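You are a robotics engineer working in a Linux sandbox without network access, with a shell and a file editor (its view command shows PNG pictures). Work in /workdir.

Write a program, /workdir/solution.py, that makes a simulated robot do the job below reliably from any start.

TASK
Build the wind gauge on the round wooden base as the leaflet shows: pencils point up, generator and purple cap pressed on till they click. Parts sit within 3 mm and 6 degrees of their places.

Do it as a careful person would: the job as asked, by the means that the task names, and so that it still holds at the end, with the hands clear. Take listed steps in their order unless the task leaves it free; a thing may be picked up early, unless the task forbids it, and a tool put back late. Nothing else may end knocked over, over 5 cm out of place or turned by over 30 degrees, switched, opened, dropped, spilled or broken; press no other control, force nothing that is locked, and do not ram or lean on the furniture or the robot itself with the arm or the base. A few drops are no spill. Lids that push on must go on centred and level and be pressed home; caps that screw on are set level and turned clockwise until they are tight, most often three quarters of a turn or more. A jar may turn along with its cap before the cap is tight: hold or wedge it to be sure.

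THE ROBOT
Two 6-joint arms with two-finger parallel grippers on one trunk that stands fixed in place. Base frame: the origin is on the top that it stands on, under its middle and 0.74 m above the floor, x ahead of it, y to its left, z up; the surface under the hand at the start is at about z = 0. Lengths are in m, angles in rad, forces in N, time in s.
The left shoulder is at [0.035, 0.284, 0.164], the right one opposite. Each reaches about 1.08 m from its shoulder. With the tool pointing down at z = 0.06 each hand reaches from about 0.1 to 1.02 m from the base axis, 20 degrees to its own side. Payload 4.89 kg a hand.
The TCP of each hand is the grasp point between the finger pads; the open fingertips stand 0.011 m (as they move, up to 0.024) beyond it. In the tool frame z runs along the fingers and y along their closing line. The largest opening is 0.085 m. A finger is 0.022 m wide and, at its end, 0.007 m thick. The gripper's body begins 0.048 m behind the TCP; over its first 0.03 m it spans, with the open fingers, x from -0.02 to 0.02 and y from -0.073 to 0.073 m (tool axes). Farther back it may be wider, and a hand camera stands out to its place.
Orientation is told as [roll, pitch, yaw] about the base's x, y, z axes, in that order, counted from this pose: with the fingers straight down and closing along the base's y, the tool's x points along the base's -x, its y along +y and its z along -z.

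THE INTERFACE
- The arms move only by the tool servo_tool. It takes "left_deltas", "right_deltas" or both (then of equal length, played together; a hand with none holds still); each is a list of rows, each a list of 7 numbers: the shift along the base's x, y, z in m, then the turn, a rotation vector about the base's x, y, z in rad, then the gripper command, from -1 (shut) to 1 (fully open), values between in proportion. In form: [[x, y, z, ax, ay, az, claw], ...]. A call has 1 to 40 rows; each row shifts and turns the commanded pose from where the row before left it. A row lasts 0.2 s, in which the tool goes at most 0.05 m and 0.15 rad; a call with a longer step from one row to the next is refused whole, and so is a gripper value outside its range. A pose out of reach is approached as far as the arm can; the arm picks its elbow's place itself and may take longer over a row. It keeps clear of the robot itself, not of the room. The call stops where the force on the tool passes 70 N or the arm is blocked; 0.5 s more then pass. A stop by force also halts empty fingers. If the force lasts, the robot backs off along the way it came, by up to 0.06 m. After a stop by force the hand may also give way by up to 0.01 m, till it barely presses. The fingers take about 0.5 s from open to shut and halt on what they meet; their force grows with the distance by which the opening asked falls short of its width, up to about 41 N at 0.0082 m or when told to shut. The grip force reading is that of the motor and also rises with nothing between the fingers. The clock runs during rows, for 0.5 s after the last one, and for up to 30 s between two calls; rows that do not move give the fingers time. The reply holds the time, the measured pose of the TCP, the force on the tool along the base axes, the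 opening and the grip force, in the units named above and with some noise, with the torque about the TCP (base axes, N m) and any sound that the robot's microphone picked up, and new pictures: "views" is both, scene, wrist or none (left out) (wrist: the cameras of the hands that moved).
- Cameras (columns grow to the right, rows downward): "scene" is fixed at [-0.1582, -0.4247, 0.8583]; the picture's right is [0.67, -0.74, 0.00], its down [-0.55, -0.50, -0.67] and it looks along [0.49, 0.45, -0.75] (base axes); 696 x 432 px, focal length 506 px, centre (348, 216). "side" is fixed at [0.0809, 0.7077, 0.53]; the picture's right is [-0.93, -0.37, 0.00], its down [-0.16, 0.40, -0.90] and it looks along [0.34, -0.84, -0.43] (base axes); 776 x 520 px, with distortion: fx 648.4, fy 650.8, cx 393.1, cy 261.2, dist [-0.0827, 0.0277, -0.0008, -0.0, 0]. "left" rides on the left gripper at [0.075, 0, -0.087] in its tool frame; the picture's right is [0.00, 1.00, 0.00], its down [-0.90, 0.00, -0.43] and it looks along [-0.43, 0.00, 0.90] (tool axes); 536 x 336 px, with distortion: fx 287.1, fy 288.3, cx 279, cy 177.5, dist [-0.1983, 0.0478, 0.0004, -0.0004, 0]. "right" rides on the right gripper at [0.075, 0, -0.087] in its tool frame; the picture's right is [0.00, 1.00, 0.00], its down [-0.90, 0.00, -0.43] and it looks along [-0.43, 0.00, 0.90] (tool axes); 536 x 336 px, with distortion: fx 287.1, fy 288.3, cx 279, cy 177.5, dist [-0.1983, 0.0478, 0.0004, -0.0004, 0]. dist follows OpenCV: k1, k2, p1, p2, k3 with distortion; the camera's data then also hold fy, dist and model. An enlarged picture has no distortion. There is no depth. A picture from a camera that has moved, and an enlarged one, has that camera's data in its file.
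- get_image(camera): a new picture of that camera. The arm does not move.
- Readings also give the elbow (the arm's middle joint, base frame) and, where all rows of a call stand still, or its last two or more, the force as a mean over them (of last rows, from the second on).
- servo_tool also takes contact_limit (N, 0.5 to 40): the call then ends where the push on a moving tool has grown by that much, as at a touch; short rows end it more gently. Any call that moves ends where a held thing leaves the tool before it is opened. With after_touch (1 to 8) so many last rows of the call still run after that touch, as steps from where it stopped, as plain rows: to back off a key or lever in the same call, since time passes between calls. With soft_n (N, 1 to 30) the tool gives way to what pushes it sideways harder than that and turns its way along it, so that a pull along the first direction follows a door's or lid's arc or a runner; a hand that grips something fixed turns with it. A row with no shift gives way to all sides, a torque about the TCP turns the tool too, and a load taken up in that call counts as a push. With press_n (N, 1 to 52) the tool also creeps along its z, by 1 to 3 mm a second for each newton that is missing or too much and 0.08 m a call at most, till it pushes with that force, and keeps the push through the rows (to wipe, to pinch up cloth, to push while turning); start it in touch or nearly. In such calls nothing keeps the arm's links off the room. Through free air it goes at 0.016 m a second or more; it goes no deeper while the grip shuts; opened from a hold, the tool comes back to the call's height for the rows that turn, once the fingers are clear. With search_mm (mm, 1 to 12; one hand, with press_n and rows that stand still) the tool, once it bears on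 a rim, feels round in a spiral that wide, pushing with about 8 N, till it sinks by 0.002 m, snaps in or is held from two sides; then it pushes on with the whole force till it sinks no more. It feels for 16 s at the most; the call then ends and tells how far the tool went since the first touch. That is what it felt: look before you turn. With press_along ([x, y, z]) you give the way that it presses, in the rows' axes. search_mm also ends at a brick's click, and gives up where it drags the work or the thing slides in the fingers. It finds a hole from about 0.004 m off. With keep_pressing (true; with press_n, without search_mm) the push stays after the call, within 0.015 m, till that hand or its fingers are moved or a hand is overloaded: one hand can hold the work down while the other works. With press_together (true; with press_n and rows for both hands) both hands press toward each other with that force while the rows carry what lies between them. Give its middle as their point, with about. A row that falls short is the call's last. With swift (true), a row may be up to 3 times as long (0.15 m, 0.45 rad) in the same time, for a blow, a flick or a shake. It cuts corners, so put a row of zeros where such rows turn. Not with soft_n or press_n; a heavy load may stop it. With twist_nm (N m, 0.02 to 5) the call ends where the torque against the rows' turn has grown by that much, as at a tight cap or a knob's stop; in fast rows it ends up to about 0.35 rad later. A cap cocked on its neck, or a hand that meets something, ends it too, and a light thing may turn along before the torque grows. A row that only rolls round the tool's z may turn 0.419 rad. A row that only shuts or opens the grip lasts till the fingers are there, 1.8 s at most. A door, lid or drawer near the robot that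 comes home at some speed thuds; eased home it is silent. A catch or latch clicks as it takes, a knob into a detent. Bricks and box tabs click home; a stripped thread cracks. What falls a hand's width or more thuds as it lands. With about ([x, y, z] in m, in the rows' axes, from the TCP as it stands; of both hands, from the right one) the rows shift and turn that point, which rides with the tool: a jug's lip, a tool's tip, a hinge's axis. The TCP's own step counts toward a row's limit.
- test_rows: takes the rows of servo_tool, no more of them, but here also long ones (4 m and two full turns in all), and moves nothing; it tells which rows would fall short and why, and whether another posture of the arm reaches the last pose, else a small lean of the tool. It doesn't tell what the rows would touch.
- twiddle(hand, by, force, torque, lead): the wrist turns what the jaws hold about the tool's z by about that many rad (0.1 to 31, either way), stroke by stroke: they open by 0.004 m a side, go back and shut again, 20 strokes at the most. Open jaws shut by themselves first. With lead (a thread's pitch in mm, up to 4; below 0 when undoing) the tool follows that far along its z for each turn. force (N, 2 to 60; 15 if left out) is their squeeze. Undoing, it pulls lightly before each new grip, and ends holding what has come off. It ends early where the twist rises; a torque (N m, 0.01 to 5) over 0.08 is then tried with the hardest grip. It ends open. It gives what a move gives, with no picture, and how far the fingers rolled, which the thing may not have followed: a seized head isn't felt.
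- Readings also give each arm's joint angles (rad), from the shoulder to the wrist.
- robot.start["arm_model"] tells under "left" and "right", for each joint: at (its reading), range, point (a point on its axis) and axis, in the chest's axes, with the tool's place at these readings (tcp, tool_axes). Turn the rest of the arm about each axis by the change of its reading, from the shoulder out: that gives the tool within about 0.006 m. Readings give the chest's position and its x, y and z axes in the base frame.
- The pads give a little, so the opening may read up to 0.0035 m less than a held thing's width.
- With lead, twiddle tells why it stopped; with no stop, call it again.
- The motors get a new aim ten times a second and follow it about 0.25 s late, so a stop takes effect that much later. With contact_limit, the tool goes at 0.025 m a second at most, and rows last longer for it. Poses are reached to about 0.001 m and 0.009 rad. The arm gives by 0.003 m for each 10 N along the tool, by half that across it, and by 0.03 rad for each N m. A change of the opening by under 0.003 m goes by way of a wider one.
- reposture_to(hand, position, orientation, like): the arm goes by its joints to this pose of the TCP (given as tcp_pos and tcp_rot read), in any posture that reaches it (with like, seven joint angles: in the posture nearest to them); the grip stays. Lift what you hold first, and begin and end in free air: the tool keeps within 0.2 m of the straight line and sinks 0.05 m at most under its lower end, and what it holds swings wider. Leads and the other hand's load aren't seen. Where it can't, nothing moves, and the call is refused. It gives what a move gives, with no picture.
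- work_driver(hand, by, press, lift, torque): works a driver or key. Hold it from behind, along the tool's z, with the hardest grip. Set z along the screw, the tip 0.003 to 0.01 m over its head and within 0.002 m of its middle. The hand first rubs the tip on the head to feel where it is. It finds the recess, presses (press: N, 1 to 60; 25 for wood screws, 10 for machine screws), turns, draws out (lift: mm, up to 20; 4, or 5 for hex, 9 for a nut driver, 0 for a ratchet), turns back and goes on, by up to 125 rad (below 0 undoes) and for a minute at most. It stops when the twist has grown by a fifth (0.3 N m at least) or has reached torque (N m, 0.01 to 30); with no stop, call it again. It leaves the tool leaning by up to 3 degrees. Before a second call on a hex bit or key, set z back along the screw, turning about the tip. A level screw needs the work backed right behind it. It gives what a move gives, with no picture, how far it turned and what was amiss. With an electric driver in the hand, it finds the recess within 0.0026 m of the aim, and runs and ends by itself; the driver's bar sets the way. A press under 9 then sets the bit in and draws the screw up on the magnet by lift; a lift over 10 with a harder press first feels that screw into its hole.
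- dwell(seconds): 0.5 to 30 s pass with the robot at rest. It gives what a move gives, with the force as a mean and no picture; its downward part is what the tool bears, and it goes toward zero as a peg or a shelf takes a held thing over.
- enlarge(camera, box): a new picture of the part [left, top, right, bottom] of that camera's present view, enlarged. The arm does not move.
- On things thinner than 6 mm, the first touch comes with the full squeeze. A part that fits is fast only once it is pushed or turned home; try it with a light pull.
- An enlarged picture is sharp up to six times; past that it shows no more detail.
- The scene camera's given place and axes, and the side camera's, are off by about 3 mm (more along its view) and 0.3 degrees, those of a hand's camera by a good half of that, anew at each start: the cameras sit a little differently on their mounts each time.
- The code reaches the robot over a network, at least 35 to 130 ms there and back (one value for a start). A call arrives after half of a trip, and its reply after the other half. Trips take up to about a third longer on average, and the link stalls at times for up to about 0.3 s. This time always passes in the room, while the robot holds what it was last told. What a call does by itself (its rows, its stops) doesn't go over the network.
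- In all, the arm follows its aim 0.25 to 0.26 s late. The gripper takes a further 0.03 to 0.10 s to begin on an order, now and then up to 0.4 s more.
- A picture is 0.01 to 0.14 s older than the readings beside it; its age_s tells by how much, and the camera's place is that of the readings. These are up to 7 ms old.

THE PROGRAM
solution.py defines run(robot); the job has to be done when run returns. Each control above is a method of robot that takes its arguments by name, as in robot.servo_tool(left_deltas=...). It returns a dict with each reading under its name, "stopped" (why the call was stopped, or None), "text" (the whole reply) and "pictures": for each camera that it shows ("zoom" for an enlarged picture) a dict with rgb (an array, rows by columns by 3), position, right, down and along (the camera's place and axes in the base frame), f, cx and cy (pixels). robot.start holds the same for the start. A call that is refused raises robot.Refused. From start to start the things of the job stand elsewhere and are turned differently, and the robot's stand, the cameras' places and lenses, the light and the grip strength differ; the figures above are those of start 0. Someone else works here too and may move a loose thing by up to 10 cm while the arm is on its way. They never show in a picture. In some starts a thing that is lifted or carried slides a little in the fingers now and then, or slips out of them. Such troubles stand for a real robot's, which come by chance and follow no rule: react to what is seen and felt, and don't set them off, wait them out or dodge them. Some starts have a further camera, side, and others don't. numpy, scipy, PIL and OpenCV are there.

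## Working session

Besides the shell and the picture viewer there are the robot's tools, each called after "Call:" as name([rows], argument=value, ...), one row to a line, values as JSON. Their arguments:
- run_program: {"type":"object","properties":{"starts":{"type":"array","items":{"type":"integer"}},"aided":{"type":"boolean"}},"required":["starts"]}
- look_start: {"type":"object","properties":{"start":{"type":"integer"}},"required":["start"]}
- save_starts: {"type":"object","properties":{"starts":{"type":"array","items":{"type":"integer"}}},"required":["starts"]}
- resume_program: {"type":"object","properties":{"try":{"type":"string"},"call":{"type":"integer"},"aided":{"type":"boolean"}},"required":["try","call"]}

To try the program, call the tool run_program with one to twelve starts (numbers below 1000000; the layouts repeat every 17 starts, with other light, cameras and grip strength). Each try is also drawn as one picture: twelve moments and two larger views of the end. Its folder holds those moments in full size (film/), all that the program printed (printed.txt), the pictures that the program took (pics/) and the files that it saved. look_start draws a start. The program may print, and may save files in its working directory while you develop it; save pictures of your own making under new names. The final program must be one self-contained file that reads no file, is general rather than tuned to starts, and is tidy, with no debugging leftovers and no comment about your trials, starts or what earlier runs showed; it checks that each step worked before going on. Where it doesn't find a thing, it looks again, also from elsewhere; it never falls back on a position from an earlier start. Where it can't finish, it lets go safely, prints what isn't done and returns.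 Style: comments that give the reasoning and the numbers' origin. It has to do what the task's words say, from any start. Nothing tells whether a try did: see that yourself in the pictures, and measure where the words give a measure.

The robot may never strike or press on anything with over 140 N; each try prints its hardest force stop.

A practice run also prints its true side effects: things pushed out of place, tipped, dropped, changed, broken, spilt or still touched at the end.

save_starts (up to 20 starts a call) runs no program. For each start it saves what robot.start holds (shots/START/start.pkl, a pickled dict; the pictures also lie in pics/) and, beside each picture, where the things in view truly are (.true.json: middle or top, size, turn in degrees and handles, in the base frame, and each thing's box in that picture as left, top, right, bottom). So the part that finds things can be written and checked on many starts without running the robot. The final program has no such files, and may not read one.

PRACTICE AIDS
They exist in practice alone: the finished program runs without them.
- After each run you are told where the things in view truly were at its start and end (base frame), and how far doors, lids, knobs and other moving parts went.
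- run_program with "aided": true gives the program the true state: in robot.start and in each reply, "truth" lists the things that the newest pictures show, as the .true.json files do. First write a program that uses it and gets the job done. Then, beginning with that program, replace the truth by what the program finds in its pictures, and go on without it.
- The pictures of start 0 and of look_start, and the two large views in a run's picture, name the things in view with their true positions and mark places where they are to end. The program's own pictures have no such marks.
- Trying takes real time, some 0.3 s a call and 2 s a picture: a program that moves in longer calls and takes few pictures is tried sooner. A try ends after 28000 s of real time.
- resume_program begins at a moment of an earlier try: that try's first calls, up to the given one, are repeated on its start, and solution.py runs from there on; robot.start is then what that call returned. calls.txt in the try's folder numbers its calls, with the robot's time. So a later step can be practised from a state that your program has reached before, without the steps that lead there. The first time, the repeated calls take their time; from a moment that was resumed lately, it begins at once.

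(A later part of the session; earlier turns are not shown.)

View /tmp/o.png

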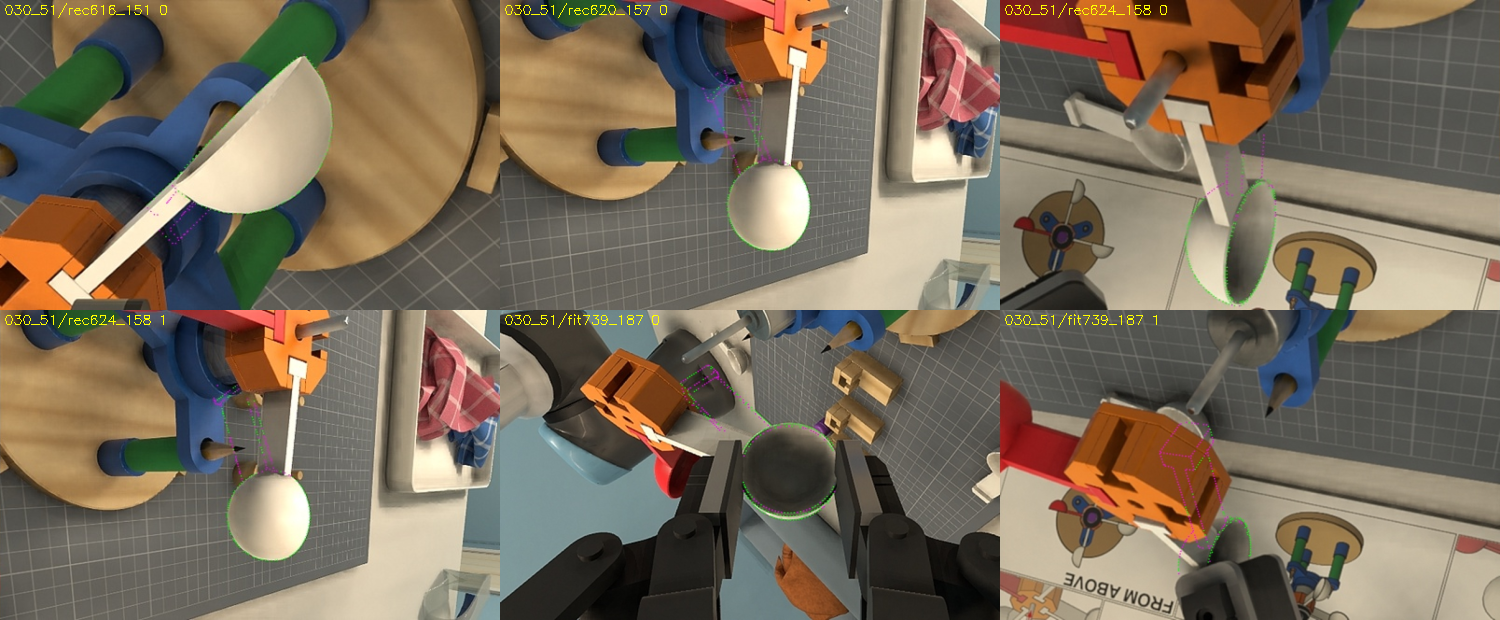

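```bash
cd /workdir && cat src/60_eyes.py src/46_finding.py
```

```text
# --------------------------------------------------------------------------------------------
# Looking

def ways_at(*tilts):
    return [slanted(tilt, bearing) for tilt in tilts for bearing in range(0, 360 if tilt else 1, 30)]


class Eyes:
    """Takes the hand cameras to where they see best, and measures things in their pictures."""

    def __init__(self, rig):
        self.rig, self.world = rig, rig.world
        self.recent = []  # the wide pictures of the present search
        self.blanks = []  # spots that caught the eye, but where no part was found

    def face(self, spot, ways, distances, dislike, hands=HANDS, busy=None):
        """Bring a camera to see a spot from one of the ways, and return its hand.

        dislike(way, camera pose) is a cost. If the other arm is busy, it stays where it is, and
        room is left for the postures that it is to take.
        """
        rig, options = self.rig, []
        choices = list(itertools.product(ways, distances, np.arange(8) * 45 * DEG))
        obstacles = rig.obstacles()
        for hand in hands:
            tools = np.array([rig.aim(hand, spot, *choice) for choice in choices])
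            postures = rig.arms[hand].joints(tools)
            gaps = rig.clearance(hand, postures, obstacles, busy)
            for index in np.flatnonzero(gaps > rig.MARGIN):
                posture, camera = postures[index], tools[index] @ rig.mounts[hand]
                cost = effort(posture - rig.posture(hand)) + rig.strain(hand, posture) + dislike(choices[index][0], camera)
                options.append((cost, hand, posture, [(camera[:3, 3], spot)]))
        for _, hand, posture, sights in sorted(options, key=lambda option: option[0])[:30]:
            blocked = rig.sight_gap(hand, [posture], sights, Arm.INNER)[0] < 0
            still = None if busy is None else other(hand)
            aside = rig.posture(still) if still else rig.aside(other(hand), [posture], sights)
            with suppress(Setback):
                if aside is not None and not blocked and rig.travel({other(hand): aside, hand: posture}, still):
                    rig.rest()
                    return hand
        raise Setback("no camera can get a view of that spot")

    def close_up(self, things, seen_from, margin, zone=None, hands=HANDS, busy=None):
        """A picture of things (or of what of them is in a zone), from another way than the given views'."""
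        points = np.concatenate([thing.points() for thing in things])
        normals = np.concatenate([thing.normals() for thing in things])
        if zone is not None:
            inside = length(points - zone[0]) < zone[1]
            points, normals = points[inside], normals[inside]
        spot, radius = (points.min(0) + points.max(0)) / 2, length(np.ptp(points, axis=0)) / 2
        some = slice(None, None, len(points) // 120 + 1)
        blockers = self.world.near(spot, 0.1)
        fixed = [self.rig.outline(hand) for hand in HANDS if hand not in hands]

        @lru_cache(None)
        def dislike_way(*way):
            eye = spot + 0.2 * np.array(way)
            shown = in_sight((points + 0.5 * MM * normals)[some], eye, fixed, blockers)
            shown &= Boxes([self.world.mat()]).free_share(points[some] + 2 * MM * Z, eye) == 1
            area = np.mean(shown * np.maximum(normals[some] @ way, 0))
            # Most edges stand upright, and those tell nothing new from the opposite side.
            alike = [4 * (sight @ way) ** 2 + 3 * (unit(np.cross(Z, sight)) @ unit(np.cross(Z, way))) ** 2
                     for sight in (unit(view.eye - spot) for view in seen_from)]
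            return -3 * np.log(area + 0.01) + max(alike, default=0)

        def dislike(way, camera):
            return dislike_way(*way) + 6 * length(camera[:3, 3] - spot)

        hand = self.face(spot, ways_at(0, 30, 50, 68), (0.17, 0.22, 0.3), dislike, hands, busy)
        return self.rig.snap(hand, points_round(spot, 0.8 * radius + margin))

    def refit(self, thing, views, reach, firmness):
        """Correct a thing's pose by the views. Returns how well each of them bears it out."""
        blockers = self.world.near(thing.middle, 0.12, [thing])
        # Where few edges show, quite another pose may meet them as well: a large change has to do better.
        poses = (fit(thing.shape, thing.pose, views, 1.5 * MM, firmness + stiffness(0.75 * MM, DEG), blockers),
                 fit(thing.shape, thing.pose, views, reach, firmness, blockers))
        pose = poses[np.argmax([evidence(thing.shape, pose, views, blockers) for pose in poses] - np.array([0, 4]))]
        thing.pose = thing.kind.aligned(pose, thing.pose)
        return [each.mean() if len(each) > 10 else np.nan for each in support(thing.shape, pose, views, blockers)]

    # The base

    def start_pictures(self):
        """The start's pictures; and then, if more are wanted, those of the hands as they turn."""
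        yield self.rig.robot.start["pictures"].values()
        for angle, hand in itertools.product((50, -100, 50), HANDS):
            self.rig.glide(hand, self.rig.pose(hand) @ turn(Z, angle * DEG), 0.025)
            yield self.rig.robot.get_image(camera=hand)["pictures"].values()

    def find_base(self):
        """Find the tower's base, and with it the room."""
        for pictures in self.start_pictures():
            for spot in base_sightings(pictures)[:3]:
                self.world.foot = spot
                with suppress(Setback):
                    view = self.rig.snap(self.face(spot, ways_at(0, 15), (0.38,), lambda *_: 0), points_round(spot, 0.09))
                    base = recognise(BASE, "wood", [view], spot, self.world)
                    # The leaflet shows the base with one socket ahead; only then do the stops fit it.
                    pose = BASE.aligned(base.pose, turn(Z, -90 * DEG))
                    base = Thing(BASE, shift(*pose[:2, 3], MAT_TOP) @ turn(Z, heading(pose[:3, 0])))
                    if likeness(base, view, ()) > 0.25 and self.calibrate(base) > 0.55:
                        self.world.furnish(base)
                        return base
        raise Setback("the wooden base is nowhere to be seen")

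    def calibrate(self, base):
        """Measure the base together with the errors of both cameras' mounts. Tells how well all agree."""
        spot, views = carry(base.pose, (0, 0, 0.025)), []
        self.world.foot = spot * (1, 1, 0)

        def alike(_, camera):
            return 3 * max([(np.trace(camera[:3, :3].T @ view.camera[:3, :3]) + 1) / 4
                            for view in views if view.hand == hand], default=0)

        # Near and far views part a camera's shift from its tilt; slanted ones tell its depth.
        for hand in HANDS:
            for tilts, distances in ((0, 15), (0.38,)), ((45,), (0.25, 0.29)), ((0, 15), (0.2, 0.23)), ((45,), (0.25, 0.29)):
                self.face(spot, ways_at(*tilts), distances, alike, [hand])
                views.append(self.rig.snap(hand, points_round(spot, 0.055)))
        base.pose, self.rig.mount_errors = calibrate(base.shape, base.pose, views)
        return min(each.mean() for each in support(base.shape, base.pose, views))

    def find_leaflet(self):
        """Measure where the leaflet stands. Failing that, all of its possible places stay barred."""
        spot = self.world.foot + (0.24, 0, 0.12)
        spots = np.concatenate([np.linspace(spot + rise - 0.3 * Y, spot + rise + 0.3 * Y, 7)
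                                for rise in np.outer((-1, 0, 1), (0.07, 0, 0.12))])
        ways = [slanted(tilt, bearing) for tilt in (35, 45, 55) for bearing in (165, 180, 195)]
        with suppress(Setback):
            hand = self.face(spot, ways, (0.42, 0.48), lambda _, camera: -in_field(camera, spots).sum() / 2)
            score, pose = leaflet_sighting(self.rig.snap(hand), self.world.foot)
            if score > 0.7:  # a clear view gives over 0.9
                self.world.leaflet = pose @ LEAFLET[0], LEAFLET[1]

    # The loose parts

    def update(self, part, views, likely):
        """Recognise a known part anew. Tells whether the views show it; a single one may have it in the shade."""
        others = copy(self.world)
        others.things = [thing for thing in self.world.things if thing is not part]
        found = recognise(part.kind, part.colour, views, part.middle, others, [part.pose, *likely])
        part.pose, part.evidence = found.pose, found.evidence
        scores = [likeness(part, view, others.near(part.middle, 0.1)) for view in views]
        return not mean_of_known(scores) < (0.4 if len(views) == 1 else 0.5)

    def inspect(self, part):
        """Measure a loose part in two close-ups, which are returned, and make sure of what lies round it."""
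        self.recent, views, earlier = [], [], part.pose
        for margin in 0.02, 0.01:
            views.insert(0, self.close_up([part], views, margin))
            if not self.update(part, views, [earlier] * (len(views) - 1)):
                self.world.forget(part)
                raise Setback(f"the {part.kind.name} is not where it was seen")
            self.review(views[0].hand, part.middle, part)
        return views

    def identify(self, hand, spot, colours, likely=()):
        """Enlarge a spot, and enter the part of one of the colours that shows there. Returns it, or None."""
        world, radius = self.world, max(length(KIT[colour][0].shape.half) for colour in colours)
        zoom = self.rig.snap(hand, points_round(spot, 1.2 * radius + 0.015))
        others = [view for view in self.recent if view.shows(points_round(spot, 0.02)).all()
                  and angle_between(view.eye - spot, zoom.eye - spot) > 12 * DEG]
        views = [zoom, *sorted(others, key=lambda view: length(view.eye - spot))[:2]]
        if colours == ("yellow",):
            likely = [*likely, *(thing.pose for thing in world.near(spot, 0.06) if thing.kind is HOLDER)]
        found = [recognise(KIT[colour][0], colour, views, spot, world, likely) for colour in colours]
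        for part in sorted(found, key=lambda part: -part.evidence):
            twins = [twin for twin in world.loose(part.colour)
                     if length(twin.middle - part.middle) < 1.8 * part.shape.half.min()]
            if twins:  # it was known already, but its pose left some of it unexplained
                self.update(twins[0], views, [part.pose])
                return twins[0]
            # The mat's lines and rim can pass for a grey part, with evidence of up to about 70.
            needed = 0 if part.colour not in GREYS else 40 if world.shortage(part.colour) > 0 else 75
            if part.evidence > needed and likeness(part, zoom, world.near(spot, 0.1)) > 0.55:
                weakest = min(world.loose(part.colour), key=lambda each: each.evidence, default=part)
                if world.shortage(part.colour) <= 0 and weakest.evidence < needed:
                    world.things.remove(weakest)
                world.things.append(part)
                return part
        return None

    def review(self, hand, around=None, spare=None):
        """Bring what is known of the loose parts up to date with a wide picture, which is returned.

        This may be limited to the surroundings of a spot, and may spare a part.
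        """
        world, view, tried = self.world, self.rig.snap(hand), []
        self.recent.append(view)

        def matters(spot):
            return in_plan(view.camera, spot[None])[0] and (around is None or length(spot - around) < 0.13)

        def is_new(spot, colours):
            spots = tried + ([] if any(world.shortage(colour) > 0 for colour in colours) else self.blanks)
            return all(length(spot - each) > 0.012 for each in spots)

        for part in world.loose():
            if part is not spare and matters(part.middle):
                if likeness(part, view, world.near(part.middle, 0.1, [part])) < 0.4:
                    world.forget(part)
                    self.identify(hand, part.middle, (part.colour,), [part.pose])
        while news := [stray for stray in strays(view, world) if matters(stray[0]) and is_new(*stray)]:
            tried.append(news[0][0])
            if not self.identify(hand, *news[0]):
                self.blanks.append(tried[-1])
        return view

    def scan(self, spots, until=lambda: False):
        """Review the bench from above, place by place, until all the spots have shown or all is well."""
        self.recent = []
        while len(spots) and not until():
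            crowd = length(spots[:, None] - spots) < 0.11
            aimed = crowd[np.argmax(crowd.sum(1) + 30 * length(spots - spots.mean(0)))]
            middle = spots[aimed].mean(0)

            def uncovered(_, camera):  # by chance, a second scan looks from elsewhere
                return self.rig.random.random() / 2 - in_plan(camera, spots).sum() / 30

            with suppress(Setback):
                view = self.review(self.face(middle, ways_at(0, 25), (0.34,), uncovered))
                spots = spots[~(view.shows(spots) & in_plan(view.camera, spots))]
            away = length(spots - middle)
            spots = spots[away > max(0.04, away.min(initial=1))]

    def search(self):
        """Look for the missing parts: round where they were seen last, then all over, twice."""
        world, spots = self.world, self.world.work_area()
        for colour, around in list(world.last_seen.items()):
            self.scan(spots[length((spots - around)[:, :2]) < 0.14], lambda: world.shortage(colour) <= 0)
        world.last_seen = {}
        for _ in range(2):
            self.scan(spots, lambda: max(map(world.shortage, KIT)) <= 0)


def mean_of_known(scores):
    return np.nan if np.isnan(scores).all() else np.nanmean(scores)


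def in_field(camera, spots):
    """Which spots a hand camera sees well: clear of the picture's rim and of the fingers."""
    local = carry(inverse(camera), spots)
    x, y = local[:, :2].T / np.maximum(local[:, 2], 0.01)
    return (np.abs(x) < 0.8) & (y > -0.48) & (y < 0.12)


def in_plan(camera, spots):
    """Which spots of the bench it sees so, and not too flatly."""
    return in_field(camera, spots) & (unit(camera[:3, 3] - spots)[:, 2] > 0.7)


def points_round(spot, radius):
    return spot + radius * np.r_[np.eye(3), -np.eye(3)]


# --------------------------------------------------------------------------------------------
# Finding things in pictures

def lens_pixels(lens, local):
    """Where points, given in a camera's axes, fall in its plain picture."""
    flat = local[..., :2] / np.maximum(local[..., 2:], 0.01)
    squares = np.minimum(np.sum(flat ** 2, -1, keepdims=True), 2)
    k1, k2 = lens.get("dist", (0, 0))[:2]
    return (lens["cx"], lens["cy"]) + lens["f"] * flat * (1 + k1 * squares + k2 * squares ** 2)


def ring_mean(image, inner, outer):
    """The image's mean over a ring round each cell; the radii are in cells."""
    radii = np.hypot(*np.ogrid[-outer:outer + 1, -outer:outer + 1])
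    ring = (radii >= inner) & (radii <= outer)
    return cv2.filter2D(np.float32(image), -1, ring / ring.sum(), borderType=cv2.BORDER_CONSTANT)


def base_sightings(pictures):
    """Spots that look like the base from above, a wooden disc with blue on it; likeliest first."""
    cell = 3 * MM
    x, y = np.mgrid[0:0.68:cell, -0.8:0.8:cell]
    grid, total = np.dstack([x, y, np.full_like(x, 0.024)]), 0
    for picture in pictures:
        pixels = lens_pixels(picture, carry(inverse(camera_frame(picture)), grid))
        seen = np.all((pixels > 0) & (pixels < picture["rgb"].shape[1::-1]), -1)
        if seen.any():
            rgb = sample(np.float32(picture["rgb"]), pixels)
            warmth = (rgb[..., 0] - rgb[..., 2]) / (rgb.sum(-1) + 30)
            warmth -= np.median(warmth[seen])  # most of the bench is grey or white
            wood, blue = seen & (warmth > 0.08) & (warmth < 0.4), seen & (warmth < -0.12)
            light = rgb.sum(-1) * seen
            contrast = (ring_mean(light * wood, 0, 19) / (ring_mean(wood, 0, 19) + 0.01)
                        / (ring_mean(light, 24, 30) / (ring_mean(seen, 24, 30) + 0.01) + 1))
            signs = (ring_mean(wood | blue, 0, 19) - ring_mean(wood | blue | ~seen, 24, 30),
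                     ring_mean(wood, 0, 20), ring_mean(blue, 6, 17) / 0.08, (contrast - 0.9) / 0.3)
            total += np.prod(np.clip(signs, 0, 1), 0)
    peaks = (total == cv2.dilate(total, np.ones((31, 31)))) & (total > 0.1)
    return grid[peaks][np.argsort(-total[peaks])] * (1, 1, 0)


def leaflet_sighting(view, foot):
    """The sheet's pose from the foot at which it is brightest against all round it, and a score up to 1."""
    rim = np.array([(0, *pair) for along in np.linspace(-0.9, 0.9, 12) for end in (-1, 1)
                    for pair in ((along, end), (end, along))])
    shifts = np.mgrid[0.145:0.2:0.003, -0.15:0.15:0.004, :1].reshape(3, -1).T
    light, found = view.rgb.sum(2), []
    for yaw in np.arange(-8, 9) * DEG:
        pose = turn(Z, yaw) @ SHEET[0]
        inside, outside = (sample(light, view.project(foot + shifts[:, None] + carry(pose, points))[0])
                           for points in (rim * SHEET[1] + side * np.trunc(rim) for side in (-3 * MM, 3 * MM)))
        scores = np.clip(10 * (inside - outside) / (inside + 30), -1, 1).mean(1)
        found.append((scores.max(), shift(*shifts[scores.argmax()]) @ pose))
    return max(found, key=lambda entry: entry[0])


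@lru_cache(None)
def aspects(kind):
    """How a part looks from all round, in steps of 15 degrees.

    Each aspect is the turn that takes the way to the eye to z, the length of the edges that
    show, and some of their points (counted from the part's middle) and tangents.
    """
    shape, found = kind.shape, []
    for tilt in range(0, 91 if kind.reversible else 181, 15):
        count = max(1, round(24 * np.sin(tilt * DEG) / kind.sides))
        for bearing in np.arange(count) * 360 / kind.sides / count:
            rotation = swing(slanted(tilt, bearing), Z)[:3, :3]
            points, _, tangents = shape.edges(shape.middle + 0.3 * rotation[2])
            kept = distinct(points @ rotation[:2].T, tangents @ rotation[:2].T, 3 * MM)
            some = kept[np.linspace(0, len(kept) - 1, 90).astype(int)]
            found.append((rotation, len(kept), points[some] - shape.middle, tangents[some]))
    return found


def slant(rotations):
    """By how much a part's axis misses being upright or level, as it is when it rests on the flat."""
    tilts = np.arccos(np.clip(rotations[..., 2, 2], -1, 1))
    return tilts - np.round(tilts / (np.pi / 2)) * np.pi / 2


def guesses(kind, view, spot, count=5):
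    """The poses, unlike each other, in which a part lying near a spot matches a picture best."""
    radius = length(kind.shape.half)
    reach = max(0.85 * radius, 14 * MM)
    cut = Cutout(view, spot, 1.15 * radius + reach, reach / 19)
    way = unit(view.eye - spot)
    spins = swing(Z, way)[:3, :3] @ Rotation.from_rotvec(np.arange(48)[:, None] * 7.5 * DEG * Z).as_matrix()
    found = []
    for rotation, size, *vectors in aspects(kind):
        rotations = spins @ rotation
        resting = np.abs(slant(rotations)) < 10 * DEG  # these are set straight, and preferred
        rotations = Rotation.from_rotvec(unit(np.cross(rotations[:, :, 2], Z)) * (
            slant(rotations) * resting)[:, None]).as_matrix() @ rotations
        edges, tangents = (each @ rotations.transpose(0, 2, 1) for each in vectors)
        middles = spot - way * np.min(kind.shape.hull @ rotations[:, 2].T, 0)[:, None] / way[2]
        scores = cut.scores(cut.template(edges + middles[:, None], tangents), reach)
        merits = (scores.max((1, 2)) - 0.15) * size ** 0.3 * (1 + 0.1 * resting)
        found += zip(merits, rotations, middles, scores)
    poses = []
    for _, rotation, middle, scores in sorted(found, key=lambda entry: -entry[0])[:400]:
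        pose = frame(rotation, middle + cut.best_shift(scores)) @ shift(*-kind.shape.middle)
        if all(apart(kind, pose, known) > 0.3 * radius for known in poses):
            poses.append(pose)
            if len(poses) == count:
                break
    return poses


def apart(kind, pose, other_pose):
    """How far the corners of a part lie from each other in two poses."""
    corners = Thing(kind, other_pose).corners()
    return length(Thing(kind, kind.aligned(pose, other_pose)).corners() - corners).mean()


def faces_shown(thing, view, blockers):
    """The pixels of the faces that a thing turns to a camera, and the share of them that shows."""
    points = thing.points() + 0.3 * MM * thing.normals()
    points = points[np.sum(unit(view.eye - points) * thing.normals(), 1) > 0.35][::4]
    points = points[in_sight(points, view.eye, (), [thing])]
    shown = view.shows(points, blockers)
    return view.project(points[shown])[0], shown.mean()


def likeness(thing, view, blockers):
    """How well a picture bears out a thing's edges and its colour; NaN if too little of it shows."""
    pixels, share = faces_shown(thing, view, blockers)
    borne = support(thing.shape, thing.pose, [view.only(thing.colours)], blockers, thing.colour in GREYS)[0]
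    if share < 0.5 or len(borne) < 8:
        return np.nan
    return borne.mean() * min(sample(np.float32(view.tinted(thing.colours)), pixels[None]).mean() / 0.6, 1)


def recognise(kind, colour, views, spot, world, likely=()):
    """The part near a spot, in the pose that explains the pictures best.

    The first picture is searched, and the second too if it is enlarged; the likely poses are
    tried as well. The evidence counts the edge points that are borne out, less a share of all.
    """
    views = [view.only([colour, *kind.trimmings]) for view in views]
    blockers = world.near(spot, 0.1)

    def weighed(pose, seen_in):
        part = Thing(kind, pose, colour, loose=True)
        buried = np.mean(part.points()[:, 2] < world.floor(part.points()) - 3 * MM)
        part.evidence = np.sum(np.concatenate(support(kind.shape, pose, seen_in, blockers, colour in GREYS)) - 0.35 - buried)
        return part

    reach = 4 * MM if len(views) == 1 else 14 * MM
    found = [weighed(fit(kind.shape, pose, views, reach, stiffness((4 * MM, 4 * MM, MM), 0.05), blockers), views)
             for pose in likely]
    for view in views[:1] + [view for view in views[1:2] if view.focal > 400]:
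        # One picture hardly tells the distance: take it that the part lies on the ground...
        ground = world.ground(view.eye, spot)
        alike = [each for each in blockers if each.colour in shades(colour) and each.kind is not BASE]
        rest = view.within(~view.silhouette(alike, 0))
        parts = [weighed(fit(kind.shape, pose, [view], 5 * MM, stiffness((0.01, 0.01, MM), 0.15), blockers), [view])
                 for pose in guesses(kind, rest, ground)]
        for rank, part in enumerate(sorted(parts, key=lambda part: -part.evidence)[:3]):
            if len(views) == 1 or part.evidence < 10:
                found += [weighed(part.pose, views)] if rank == 0 else []
                break
            # ...unless the others show it further along the line of sight.
            sight = swing(Z, view.eye - part.middle)[:3, :3]
            pose = nudge(kind.shape, part.pose, views, 24 * MM, stiffness((MM, MM, 0.01), 1, sight), blockers)
            found.append(weighed(fit(kind.shape, pose, views, 4 * MM, stiffness(0.005, 0.2), blockers), views))
    return max(found, key=lambda part: part.evidence)


def strays(view, world):
    """What a wide picture shows beyond the known things, as (spot, the colours it may have)."""
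    rows, columns = view.rgb.shape[:2]
    pixels = np.moveaxis(np.mgrid[1:rows + 2:3, 1:columns + 2:3][::-1], 0, -1)
    ground, scale = view.on_level(pixels, MAT_TOP), view.focal / view.eye[2]

    def fine(mask):
        return np.kron(mask, np.ones((3, 3), bool))[:rows, :columns]

    free = np.all(np.abs(ground - world.foot) < (0.31, 0.48, 1), -1) & (view.rays(pixels)[..., 2] < -0.4)
    free[free] = view.shows(ground[free]) & (Boxes(world.furniture()).free_share(ground[free], view.eye) == 1)
    free = ~grown(~fine(free), 6)
    rims = [np.abs(world.off_mat(view.on_level(pixels, level))) < 3 * MM for level in (0, MAT_TOP / 2, MAT_TOP)]
    rim, masks = grown(fine(np.any(rims, 0)), 2), {}
    # What has fallen on the base is more vivid than its wood, or paler.
    base, *things = *world.things, Thing(SOCKETS, world.things[0].pose)
    on_base = view.silhouette([base], 3 * MM)
    wood = view.hsv[on_base & view.tinted(["wood"]), 1]
    vividness = view.hsv[..., 1] - (np.median(wood) if len(wood) else 0.4)
    pale = ~grown(~on_base, 8 * MM * scale) & ~grown(vividness > -0.2, 1.5 * MM * scale)

    def unexplained(colour):
        known = [thing for thing in things if set(thing.colours) & set(shades(colour))]
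        return free & ~view.silhouette(known, 3 * MM) & ~(on_base & (vividness < 0.15) & ("wood" in shades(colour)))

    for colour in [colour for colour in KIT if colour not in GREYS]:
        masks[colour,] = view.tinted([colour]) & unexplained(colour)
    masks["yellow",] &= ~rim  # the mat lies on a wooden board
    # Elsewhere the grey parts show by their edges, which are sharper than those of shadows.
    sharp, soft = (length(np.dstack(relative_slopes(cv2.GaussianBlur(view.without_lines(scale), (0, 0), blur))))
                   for blur in (0.8, 3))
    explained = view.silhouette(world.things, 3 * MM) | grown(np.any(list(masks.values()), 0), 3) | rim
    masks[GREYS] = ((sharp - 1.2 * soft > 0.03) & ~explained | pale) & unexplained(GREYS[0])
    found = []
    for colours, mask in masks.items():
        spread = 0.35 * length(KIT[colours[0]][0].shape.half) * scale
        area = cv2.GaussianBlur(np.float32(mask), (0, 0), spread) * 2 * np.pi * (spread / scale) ** 2
        least = 70e-6 if colours == GREYS else 35e-6  # a third of what the faintest part gives
        peaks = (area > least) & (area == cv2.dilate(area, np.ones((int(3 * spread),) * 2)))
        spots = view.on_level(np.argwhere(peaks)[np.argsort(-area[peaks]), ::-1], MAT_TOP + 8 * MM)
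        found += [(spot, colours) for spot in spots]
    return found
```

```bash
cd /workdir && for s in 51 58 64; do echo "#### $s"; grep -v TEXT runs/030_start$s/log.txt | grep -B7 "SETBACK.*slipped" | cut -c1-200; done; for r in runs/028_start*; do echo $r $(grep -c "SETBACK.*slipped" $r/log.txt); done
```

```text
#### 51
   #249 t507.8 l 9r d[ -0.09   0.3  -30.8 ] c-0.46 {'soft_n': 30, 'contact_limit': 5} -> [426.9 -27.3  49.4] F[0.0, 0.0, 0.3] op23.3 
   #250 t509.2 l 3r d[0. 0. 0.] c-0.81 {} -> [426.9 -27.3  49.5] F[-0.14, -0.36, 0.28] op14.7 
   #251 t510.6 l 4r d[ 0.  0. 12.] c-0.81 {'soft_n': 30, 'contact_limit': 5} -> [426.7 -27.2  61.4] F[0.3, 0.2, 0.3] op14.7 
   #252 t512.4 l 6r d[ 0.  0. 50.] c-0.81 {'soft_n': 30} -> [426.7 -27.2 111.6] F[0.1, -0.3, -0.8] op14.7 
 > bring
   #253 t515.2 l 13r d[-57.08 -16.43  65.88] c-0.81 {} -> [368.9 -41.5 210.1] F[0.2, 0.0, -1.2] op8.0 stopped in row 11 (left hand): the held thing left the tool; the commanded pose is now the measure
   #254 t516.6 l 3r d[0. 0. 0.] c-0.48 {} -> [369.1 -41.7 210.4] F[0.32, -0.04, -0.16] op21.9 
  SETBACK the sleeve slipped out of the left hand
--
 > close_on
   #394 t798.9 l 4r d[ 2.35  0.35 -9.02] c-0.04 {'soft_n': 30, 'contact_limit': 5} -> [215.3 -14.   74. ] F[0.2, 0.8, 0.1] op40.9 
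   #395 t801.3 l 9r d[ -0.41   0.9  -29.82] c-0.04 {'soft_n': 30, 'contact_limit': 5} -> [214.2 -12.7  44.3] F[-0.5, 0.4, 0.0] op40.9 
   #396 t802.3 l 2r d[ 0.69 -0.4  -0.  ] c-0.04 {'press_n': 1} -> [215.2 -13.5  45.1] F[-0.3, -0.2, -0.8] op40.9 
   #397 t803.7 l 3r d[0. 0. 0.] c-0.40 {} -> [215.  -13.4  45.2] F[-0.1, 0.05, 0.4] op31.8 
   #398 t805.3 l 5r d[ 0.  0. 12.] c-0.40 {'soft_n': 30, 'contact_limit': 5} -> [214.7 -13.4  56.7] F[0.4, -0.8, -0.4] op25.2 
   #399 t806.7 l 3r d[0. 0. 0.] c-0.08 {} -> [214.7 -13.4  56.6] F[0.19, -0.03, -0.04] op39.2 
  SETBACK the deck slipped out of the left hand
--
   #605 t1225.3 l 2r d[-0.63 -0.46 -0.22] c-0.36 {'press_n': 1} -> [410.7 -26.  158.2] F[-0.5, -0.3, 0.2] op32.3 
   #606 t1226.3 l 2r d[ 0.57  0.17 -0.19] c-0.36 {'press_n': 1} -> [411.9 -25.9 157.5] F[0.0, 0.1, 0.2] op32.3 
   #607 t1227.3 l 2r d[-0.63  0.07  0.39] c-0.36 {'press_n': 1} -> [411.7 -25.8 157.5] F[0.6, 0.5, -0.2] op32.3 
   #608 t1229.1 l 6r d[ 0.    0.02 -0.6 ] c-0.36 {'press_n': 4} -> [411.  -26.1 150.6] F[-0.3, -0.5, 0.0] op32.3 
   #609 t1230.9 l 6r d[ 0.    0.02 -0.6 ] c-0.36 {'press_n': 4} -> [411.2 -25.8 143.5] F[-0.9, 0.4, 0.5] op32.3 
   #610 t1232.7 l 6r d[ 0.    0.02 -0.6 ] c-0.36 {'press_n': 4} -> [411.5 -25.2 137.7] F[0.2, 0.0, 0.9] op28.0 
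   #611 t1234.1 l 3r d[0. 0. 0.] c-0.01 {} -> [411.5 -25.2 137.7] F[0.23, -0.12, 0.31] op42.8 
  SETBACK the scoop slipped out of the left hand
#### 58
   #191 t398.8 r 9r d[ -0.07   0.25 -29.68] c-0.64 {'soft_n': 30, 'contact_limit': 5} -> [269.5 170.2  82. ] F[0.5, 0.2, 0.4] op15.2 
   #192 t400.3 r 3r d[0. 0. 0.] c-0.91 {} -> [269.5 170.2  82.1] F[0.0, 0.08, 0.14] op7.1 
   #193 t401.7 r 4r d[ 0.  0. 12.] c-0.91 {'soft_n': 30, 'contact_limit': 5} -> [269.6 170.4  93.5] F[-0.6, -0.5, 0.3] op7.1 
   #194 t403.3 r 5r d[ 0.  0. 35.] c-0.91 {'soft_n': 30} -> [269.5 170.3 128.5] F[-0.6, -0.2, -0.2] op7.1 
 > bring
   #195 t407.0 r 40r d[  47.52 -146.12    0.21] c-0.91 {} -> [294.4 178.5 497.7] F[-0.1, -0.4, 1.4] op3.3 stopped in row 15 (right hand): the held thing left the tool; the commanded pose is now the me
   #196 t408.4 r 3r d[0. 0. 0.] c-0.59 {} -> [294.5 178.3 496.3] F[0.04, -0.41, 0.17] op16.9 
  SETBACK the pencil slipped out of the right hand
#### 64
   #486 t969.3 l 9r d[ -5.68   9.09 -27.88] c-0.01 {'soft_n': 30, 'contact_limit': 5} -> [416.8 249.9  43.6] F[-0.1, 1.0, -0.7] op42.4 
   #487 t970.6 l 3r d[0. 0. 0.] c-0.36 {} -> [416.8 249.8  43.6] F[-0.17, -0.16, -0.06] op31.4 
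   #488 t972.0 l 4r d[ 0.  0. 12.] c-0.36 {'soft_n': 30, 'contact_limit': 5} -> [416.7 249.7  55.3] F[0.2, 0.2, 1.0] op31.4 
   #489 t973.7 l 6r d[ 0.  0. 50.] c-0.36 {'soft_n': 30} -> [416.5 249.6 105.6] F[-0.2, -0.2, 0.2] op31.4 
 > hand_over
   #490 t976.8 l 15r d[ 2.01 48.25 30.49] c-0.36 {} -> [406.8 287.7 127.4] F[1.7, -0.4, 0.2] op27.1 stopped in row 12 (left hand): the held thing left the tool; the commanded pose is now the measured 
   #491 t978.1 l 3r d[0. 0. 0.] c-0.03 {} -> [406.7 287.5 127.6] F[0.05, 0.22, -0.01] op41.2 
  SETBACK the scoop slipped out of the left hand
--
   #613 t1221.3 l 6r d[ 0.01 -0.   -0.6 ] c-0.36 {'press_n': 8} -> [404.1 172.8 144.9] F[-0.1, -0.6, 4.6] op33.3 
   #614 t1223.1 l 6r d[ 0.01 -0.   -0.6 ] c-0.36 {'press_n': 8} -> [404.6 173.1 141.7] F[-0.1, 0.4, 3.6] op33.3 
   #615 t1224.8 l 6r d[ 0.01 -0.   -0.6 ] c-0.36 {'press_n': 8} -> [404.2 173.6 137.9] F[0.8, -0.8, 3.0] op32.8 
   #616 t1226.6 l 6r d[ 0.01 -0.   -0.6 ] c-0.36 {'press_n': 8} -> [404.2 174.  135.2] F[-0.1, 0.6, 4.4] op32.5 
   #617 t1228.3 l 6r d[ 0.01 -0.   -0.6 ] c-0.36 {'press_n': 8} -> [404.7 173.2 131.8] F[-0.4, 0.0, 0.0] op28.7 
   #618 t1230.1 l 6r d[ 0.01 -0.   -0.6 ] c-0.36 {'press_n': 8} -> [404.4 173.3 126.9] F[-0.3, 0.2, 1.8] op28.2 
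   #619 t1231.5 l 3r d[0. 0. 0.] c-0.01 {} -> [404.4 173.3 126.9] F[-0.08, 0.15, 0.41] op42.0 
  SETBACK the scoop slipped out of the left hand
--
   #648 t1306.5 l 4r d[-5.94  3.5  -6.87] c-0.01 {'soft_n': 30, 'contact_limit': 5} -> [441.2 126.   72. ] F[-0.3, -0.4, 0.5] op41.3 
   #649 t1308.8 l 9r d[-12.22   9.5  -26.49] c-0.01 {'soft_n': 30, 'contact_limit': 5} -> [429.6 135.8  45.1] F[-0.1, -0.4, 0.2] op41.3 
   #650 t1309.8 l 2r d[-0.69 -0.24  0.25] c-0.01 {'press_n': 1} -> [428.6 135.   46.2] F[0.3, -0.8, 0.6] op41.3 
   #651 t1310.7 l 2r d[ 0.63  0.32 -0.19] c-0.01 {'press_n': 1} -> [429.5 135.8  46. ] F[-1.0, 0.5, -0.3] op41.3 
   #652 t1312.5 l 3r d[0. 0. 0.] c-0.36 {} -> [429.9 135.5  46.2] F[0.21, -0.04, 0.49] op33.8 
   #653 t1313.3 l 5r d[ 0.  0. 12.] c-0.36 {'soft_n': 30, 'contact_limit': 5} -> [429.9 135.2  46.7] F[-0.3, -0.2, -0.1] op26.8 stopped in row 2 (left hand): the force on the tool changed by as much a
   #654 t1314.7 l 3r d[0. 0. 0.] c-0.04 {} -> [429.9 135.2  46.7] F[0.11, -0.12, 0.29] op40.5 
  SETBACK the scoop slipped out of the left hand
runs/028_start35 1
runs/028_start36 0
runs/028_start38 0
runs/028_start39 1
runs/028_start40 0
runs/028_start43 1
runs/028_start44 0
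runs/028_start45 0
runs/028_start46 0
runs/028_start47 0
runs/028_start49 1
runs/028_start50 0
```

```bash
cd /workdir && grep -v TEXT runs/030_start64/log.txt | awk '/===== scoop 2/,/===== scoop 3/' | cut -c1-190 | grep -v "^ > scan" | head -130
```

```text
===== scoop 2 call 577 pics 181 real 2001 in calls 1395
 > inspect
   #578 t1143.5 r 9r d[ -14.65   73.5  -169.98] c0.04 {} -> [190.4  92.8  94.2] F[-0.07, 0.26, -0.43] op43.9 
   rec580_170_white at[173.97 110.74   5.81] tilt90 ev204 like[0.86] err1.6 t1.2
   #582 t1152.9 r 29r d[ -7.94 -25.6  -11.34] c0.04 {} -> [181.5  66.6  83.2] F[0.34, -0.05, -0.3] op43.9 
   rec584_171_white at[173.69 110.54   6.7 ] tilt90 ev360 like[0.75 0.83] err0.9 t8.5
 plan 8.2 1.3s
     left w34 lean24 az41 tip[49.68  0.3  -3.69] gap4 so0.06 c0.8+2.4
     left w34 lean69 az140 tip[49.68  0.3  -3.69] gap4 so0.04 c5.0+2.4
 > pick
   #586 t1165.9 r 23r d[ 213.27 -138.28  118.89] c0.04 {} -> [394.7 -72.5 202.4] F[-0.73, -0.36, 0.17] op43.9 
   #587 t1174.4 l 40r d[-191.84  -20.31 -105.95] c0.04 {} -> [143.2  85.1  91.5] F[-0.5, 0.0, 0.3] op44.1 
   #588 t1175.4 l 2r d[0. 0. 0.] c0.04 {} -> [143.1  85.2  91.7] F[0.06, -0.19, 0.21] op44.1 
   fit590_172_scoop moved[-0.04 -0.01  0.01  0.05  0.21 -0.06] at[178.83 145.72   5.24] tilt90.3 sc[0.85 0.75 0.83]
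 > close_on
   #591 t1179.5 l 7r d[ 12.08   4.04 -28.31] c-0.01 {'soft_n': 30, 'contact_limit': 5} -> [155.5  89.2  63.2] F[0.0, 0.3, 0.3] op42.3 
   #592 t1181.8 l 9r d[ 10.99   4.35 -27.27] c-0.01 {'soft_n': 30, 'contact_limit': 5} -> [166.7  93.1  36.3] F[-0.1, -0.4, 0.9] op42.3 
   #593 t1183.2 l 3r d[0. 0. 0.] c-0.36 {} -> [166.6  93.2  36.2] F[-0.34, 0.14, -0.03] op34.1 
   #594 t1184.7 l 5r d[ 0.  0. 12.] c-0.36 {'soft_n': 30, 'contact_limit': 5} -> [166.4  93.2  47.9] F[-0.2, -0.1, -0.2] op34.1 
   #595 t1186.5 l 6r d[ 0.  0. 50.] c-0.36 {'soft_n': 30} -> [166.5  93.3  98.4] F[0.5, -0.7, 0.4] op34.1 
 > bring
   #596 t1194.0 l 34r d[235.39  81.69 105.67] c-0.36 {} -> [401.9 174.9 203.2] F[-0.03, 0.16, -0.41] op33.3 
   #597 t1196.5 l 10r d[  0.04   0.3  -41.13] c-0.36 {'soft_n': 30, 'contact_limit': 5} -> [401.8 174.9 161.9] F[0.1, 0.4, 0.4] op33.3 
 > take_aim
   #600 t1204.2 r 28r d[-56.53 189.79  65.99] c0.04 {} -> [339.5 118.3 267.9] F[-0.13, -0.06, 0.13] op43.9 
   fit603_173_scoop moved[ 0.41 -3.48 -2.01 -4.06 -1.83  5.  ] at[343.68 151.28 155.2 ] tilt4.4 sc[0.59 0.62]
   fit603_174_hub moved[ 0.57 -0.17 -0.11 -0.41 -0.42  0.04] at[335.76 155.37 119.29] tilt0.5 sc[0.76 0.84]
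 > insert
   #604 t1209.7 l 9r d[ 2.16 -1.67 -7.96] c-0.36 {'soft_n': 30, 'contact_limit': 5} -> [403.7 173.1 154. ] F[0.1, -0.1, -0.1] op33.3 
   #605 t1211.4 l 6r d[ 0.01 -0.   -0.6 ] c-0.36 {'press_n': 4} -> [403.9 173.3 149.1] F[-0.1, -0.2, 3.0] op33.3 
   #606 t1213.2 l 6r d[ 0.01 -0.   -0.6 ] c-0.36 {'press_n': 4} -> [404.  173.3 148.7] F[-0.7, -1.2, 4.2] op33.3 
   #607 t1214.9 l 6r d[ 0.01 -0.   -0.6 ] c-0.36 {'press_n': 4} -> [404.1 173.1 148.3] F[0.0, -0.7, 3.7] op33.3 
   #608 t1216.7 l 6r d[ 0.01 -0.   -0.6 ] c-0.36 {'press_n': 4} -> [404.2 173.1 148.1] F[0.2, -1.2, 3.3] op33.3 
   fit612_175_scoop moved[ 0.09  0.58  0.7   0.91  0.62 -0.84] at[344.17 155.76 142.57] tilt0.9 sc[0.59 0.58]
   #613 t1221.3 l 6r d[ 0.01 -0.   -0.6 ] c-0.36 {'press_n': 8} -> [404.1 172.8 144.9] F[-0.1, -0.6, 4.6] op33.3 
   #614 t1223.1 l 6r d[ 0.01 -0.   -0.6 ] c-0.36 {'press_n': 8} -> [404.6 173.1 141.7] F[-0.1, 0.4, 3.6] op33.3 
   #615 t1224.8 l 6r d[ 0.01 -0.   -0.6 ] c-0.36 {'press_n': 8} -> [404.2 173.6 137.9] F[0.8, -0.8, 3.0] op32.8 
   #616 t1226.6 l 6r d[ 0.01 -0.   -0.6 ] c-0.36 {'press_n': 8} -> [404.2 174.  135.2] F[-0.1, 0.6, 4.4] op32.5 
   #617 t1228.3 l 6r d[ 0.01 -0.   -0.6 ] c-0.36 {'press_n': 8} -> [404.7 173.2 131.8] F[-0.4, 0.0, 0.0] op28.7 
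   #618 t1230.1 l 6r d[ 0.01 -0.   -0.6 ] c-0.36 {'press_n': 8} -> [404.4 173.3 126.9] F[-0.3, 0.2, 1.8] op28.2 
   #619 t1231.5 l 3r d[0. 0. 0.] c-0.01 {} -> [404.4 173.3 126.9] F[-0.08, 0.15, 0.41] op42.0 
  SETBACK the scoop slipped out of the left hand
   #620 t1232.7 r 3r d[-11.69  13.38 -23.64] c0.04 {} -> [327.  131.  244.3] F[-0.01, 0.26, -0.4] op43.9 
   rec623_176_white at[369.97 258.98  42.14] tilt89 ev2 like[0.17] err51.7 t1.6
   rec623_177_metal at[383.54 255.02  35.59] tilt139 ev17 like[0.45] err139.3 t0.5
   rec623_178_black at[377.15 260.49  21.44] tilt37 ev-25 like[0.12] err316.8 t0.4
   #624 t1241.5 l 23r d[69.15 -2.57 75.09] c0.04 {} -> [473.4 170.1 201.7] F[0.23, -0.09, -0.47] op44.3 
   #625 t1243.2 r 6r d[-97.48  44.22  -0.14] c0.04 {} -> [229.5 174.7 244. ] F[-0.22, 0.18, 0.02] op43.9 
   rec628_179_white at[198.8  219.24  37.55] tilt16 ev-85 like[0.02] err115.4 t1.9
   rec628_180_metal at[224.46 240.87  28.01] tilt84 ev-9 like[0.31] err167.7 t0.7
   rec628_181_black at[210.22 203.8   26.53] tilt90 ev-32 like[0.] err197.9 t0.4
   #629 t1248.7 l 6r d[-25.66 -29.22  48.97] c0.04 {} -> [447.8 141.3 251.2] F[0.01, 0.01, 0.15] op44.3 
   rec632_182_white at[402.2  140.3   22.61] tilt90 ev168 like[0.84  nan  nan] err0.8 t2.2
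   rec632_183_metal at[420.98 135.29  33.77] tilt153 ev-5 like[0.48 0.05 0.01] err124.8 t1.4
   rec632_184_black at[420.07 140.88  25.07] tilt13 ev40 like[ 0.  0. nan] err269.5 t1.2
   rec633_185_white at[473.1  147.83  24.91] tilt8 ev-89 like[0.05] err71.4 t2.5
   rec633_186_metal at[472.81 143.63  25.03] tilt86 ev-52 like[0.13] err168.6 t0.9
   rec633_187_black at[470.72 192.73  26.74] tilt88 ev-32 like[0.] err339.8 t0.4
   rec634_188_white at[343.66 257.53  63.26] tilt120 ev-51 like[0.24 0.14 0.06] err84.3 t1.7
   rec634_189_metal at[334.02 260.29  47.61] tilt148 ev-25 like[0.27 0.1  0.2 ] err127.1 t0.9
   rec634_190_black at[337.24 261.71  34.98] tilt67 ev-81 like[0.07 0.   0.  ] err296.3 t0.5
 > inspect
   #635 t1269.2 r 36r d[ 294.35 -460.5   -42.01] c0.04 {} -> [ 523.1 -285.4  201.8] F[0.03, -0.05, -0.05] op43.9 
   #636 t1275.8 l 30r d[  -8.38  -27.4  -154.14] c0.04 {} -> [439.5 115.   96.1] F[0.03, 0.0, 0.01] op44.3 
   rec638_191_white at[401.53 140.81  22.52] tilt89 ev194 like[0.8] err0.7 t2.1
   rec640_192_white at[486.39  79.8   33.83] tilt42 ev-40 like[0.19] err104.8 t1.2
   rec640_193_metal at[490.38  85.71  30.46] tilt76 ev-5 like[0.32] err192.9 t0.5
   rec640_194_black at[492.46  45.04  12.06] tilt55 ev39 like[0.59] err308.7 t0.3
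   #641 t1288.8 l 35r d[-10.8  -12.27  48.27] c0.04 {} -> [428.2 101.5 144.7] F[0.3, -0.28, -0.05] op44.3 
   rec643_195_white at[402.14 140.27  22.84] tilt90 ev339 like[0.82 0.65] err0.8 t9.3
 plan 9.4 2.9s
     left w34 lean33 az138 tip[52.17 -1.7  -1.28] gap4 so0.04 c0.6+2.3
     left w34 lean70 az140 tip[52.17 -1.7  -1.28] gap4 so0.04 c6.5+2.3
 > pick
   #645 t1302.8 l 21r d[ 18.37  20.72 -66.31] c0.04 {} -> [447.3 122.8  78.1] F[0.44, -0.01, -0.08] op44.3 
   fit647_196_scoop moved[ 0.08  0.59 -0.63 -1.1  -1.2  -0.46] at[367.42 138.74  29.38] tilt88.7 sc[0.62 0.73 0.69]
 > close_on
   #648 t1306.5 l 4r d[-5.94  3.5  -6.87] c-0.01 {'soft_n': 30, 'contact_limit': 5} -> [441.2 126.   72. ] F[-0.3, -0.4, 0.5] op41.3 
   #649 t1308.8 l 9r d[-12.22   9.5  -26.49] c-0.01 {'soft_n': 30, 'contact_limit': 5} -> [429.6 135.8  45.1] F[-0.1, -0.4, 0.2] op41.3 
   #650 t1309.8 l 2r d[-0.69 -0.24  0.25] c-0.01 {'press_n': 1} -> [428.6 135.   46.2] F[0.3, -0.8, 0.6] op41.3 
   #651 t1310.7 l 2r d[ 0.63  0.32 -0.19] c-0.01 {'press_n': 1} -> [429.5 135.8  46. ] F[-1.0, 0.5, -0.3] op41.3 
   #652 t1312.5 l 3r d[0. 0. 0.] c-0.36 {} -> [429.9 135.5  46.2] F[0.21, -0.04, 0.49] op33.8 
   #653 t1313.3 l 5r d[ 0.  0. 12.] c-0.36 {'soft_n': 30, 'contact_limit': 5} -> [429.9 135.2  46.7] F[-0.3, -0.2, -0.1] op26.8 stopped in row 2 (left hand): the force on the tool changed by
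   #654 t1314.7 l 3r d[0. 0. 0.] c-0.04 {} -> [429.9 135.2  46.7] F[0.11, -0.12, 0.29] op40.5 
  SETBACK the scoop slipped out of the left hand
   #655 t1317.2 l 10r d[ 0.  0. 80.] c-0.04 {'soft_n': 30} -> [429.9 135.1 126.8] F[0.0, -0.6, -0.1] op40.5 
   #656 t1319.7 l 9r d[ 94.05 151.1   75.19] c0.04 {} -> [524.3 286.5 202. ] F[0.31, 0.64, 0.14] op44.8 
   #657 t1327.9 r 38r d[-112.41  341.77   48.61] c0.04 {} -> [410.5  56.  251. ] F[-0.23, 0.13, -0.03] op43.9 
   rec660_197_white at[397.93 145.44  19.35] tilt91 ev181 like[0.85] err4.1 t3.9
   rec660_198_metal at[422.59 132.7   45.78] tilt158 ev35 like[0.66] err118.1 t1.9
   rec660_199_black at[416.54 147.11  22.76] tilt3 ev17 like[0.13] err269.5 t1.2
   rec661_200_white at[502.05  81.25  31.67] tilt23 ev-43 like[0.21] err116.9 t1.4
   rec661_201_metal at[504.34  89.66  25.7 ] tilt86 ev-42 like[0.16] err205.1 t0.6
   rec661_202_black at[469.54  76.02  30.05] tilt91 ev-31 like[0.] err292.2 t0.7
   rec662_203_white at[481.15 164.62  46.27] tilt48 ev-100 like[0.01] err81.1 t4.3
   rec662_204_metal at[474.35 201.32  37.43] tilt94 ev-47 like[0.13] err168.9 t1.8
   rec662_205_black at[477.82 177.11  29.02] tilt89 ev-34 like[0.] err337.8 t1.1
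 > inspect
   #663 t1339.9 r 10r d[  41.75   52.61 -119.74] c0.04 {} -> [451.7 109.1 131.1] F[0.13, -0.01, -0.55] op43.9 
   rec665_206_white at[398.34 144.37  22.04] tilt91 ev227 like[0.87] err1.2 t1.3
   #667 t1345.1 l 7r d[ 18.82 124.4    0.19] c0.04 {} -> [542.8 411.3 202.1] F[0.07, 0.4, 0.19] op44.8 
   #668 t1349.0 r 17r d[ -0.05  37.65 -39.61] c0.04 {} -> [451.9 146.3  91. ] F[0.14, -0.23, -0.13] op43.9 
   rec670_207_white at[398.56 143.59  22.64] tilt90 ev370 like[0.78 0.83] err0.7 t6.0
 plan 8.6 1.7s
     left w34 lean33 az-147 tip[52.5  -0.36  0.4 ] gap4 so0.04 c1.1+2.6
     left w34 lean46 az-140 tip[52.5  -0.36  0.4 ] gap4 so0.1 c1.1+2.6
     right w4 lean47 az-123 tip[23.03  0.    0.59] gap4 so0.1 c0.4+0.3
     right w4 lean15 az179 tip[23.03  0.    0.59] gap4 so0.04 c0.4+0.3
 > pick
   #672 t1359.9 r 9r d[  57.52 -151.78  110.29] c0.04 {} -> [509.5  -5.7 202.3] F[-0.2, -0.32, -0.26] op43.9 
   #673 t1363.6 l 16r d[ -96.9  -248.   -122.51] c0.04 {} -> [445.1 163.4  79.1] F[0.37, -0.27, -0.29] op44.8 
   fit675_208_scoop moved[-0.39  0.84 -0.69  0.34  0.11  0.  ] at[363.76 138.57  28.92] tilt90.6 sc[0.78 0.57 0.86]
 > close_on
   #676 t1367.0 l 5r d[-4.26 -2.46 -8.81] c-0.01 {'soft_n': 30, 'contact_limit': 5} -> [441.2 161.1  70.2] F[0.4, -0.1, 0.0] op42.4 
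   #677 t1369.3 l 9r d[-14.61  -8.01 -25.01] c-0.01 {'soft_n': 30, 'contact_limit': 5} -> [426.7 153.3  46.1] F[0.2, -1.0, -0.8] op42.4 
   #678 t1370.7 l 3r d[0. 0. 0.] c-0.36 {} -> [426.8 153.3  46.1] F[0.08, 0.02, 0.13] op31.2 
   #679 t1372.0 l 4r d[ 0.  0. 12.] c-0.36 {'soft_n': 30, 'contact_limit': 5} -> [426.6 153.2  57.6] F[0.7, 0.6, -0.1] op31.2 
   #680 t1375.4 l 14r d[  0.   0. 125.] c-0.36 {'soft_n': 30} -> [426.6 152.9 182.4] F[-0.2, 0.4, -0.2] op31.2 
 > hand_over
   #681 t1383.5 l 36r d[ -33.44 -234.66  -44.3 ] c-0.36 {} -> [393.9 -81.7 137.8] F[0.41, -0.45, -0.07] op31.2 
   #682 t1387.8 r 19r d[ -70.2  -181.72  -11.49] c0.04 {} -> [ 439.5 -186.1  189.6] F[0.05, 0.07, -0.17] op43.9 
   fit686_209_scoop moved[-0.6   0.21  0.25  0.42  0.49  0.98] at[ 372.13 -127.06   93.62] tilt56.1 sc[0.68 0.89]
 > close_on
   #687 t1394.9 r 10r d[-29.5   40.66 -46.71] c-0.72 {'soft_n': 30, 'contact_limit': 5} -> [ 410.8 -146.   143.4] F[-0.2, -0.4, 0.6] op12.2 
   #688 t1397.2 r 9r d[-14.11  18.21 -20.79] c-0.72 {'soft_n': 30, 'contact_limit': 5} -> [ 395.7 -127.4  122.7] F[0.5, -0.3, 0.2] op12.2 
   #689 t1398.2 r 2r d[ 0.72 -0.03 -0.5 ] c-0.72 {'press_n': 1} -> [ 396.5 -127.9  122.7] F[-0.2, -0.7, -0.5] op12.2 
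   #690 t1399.5 r 3r d[0. 0. 0.] c-1.00 {} -> [ 396.5 -128.   122.6] F[-0.15, -0.19, 0.07] op4.0 
 > let_go
   #691 t1400.9 l 3r d[0. 0. 0.] c-0.01 {} -> [393.9 -81.7 137.8] F[-0.11, -0.02, -0.13] op42.7 
   #692 t1402.8 l 7r d[-25.38  35.34  41.32] c-0.01 {'soft_n': 30} -> [368.9 -46.6 179.7] F[0.2, -0.1, 0.8] op42.7 
```

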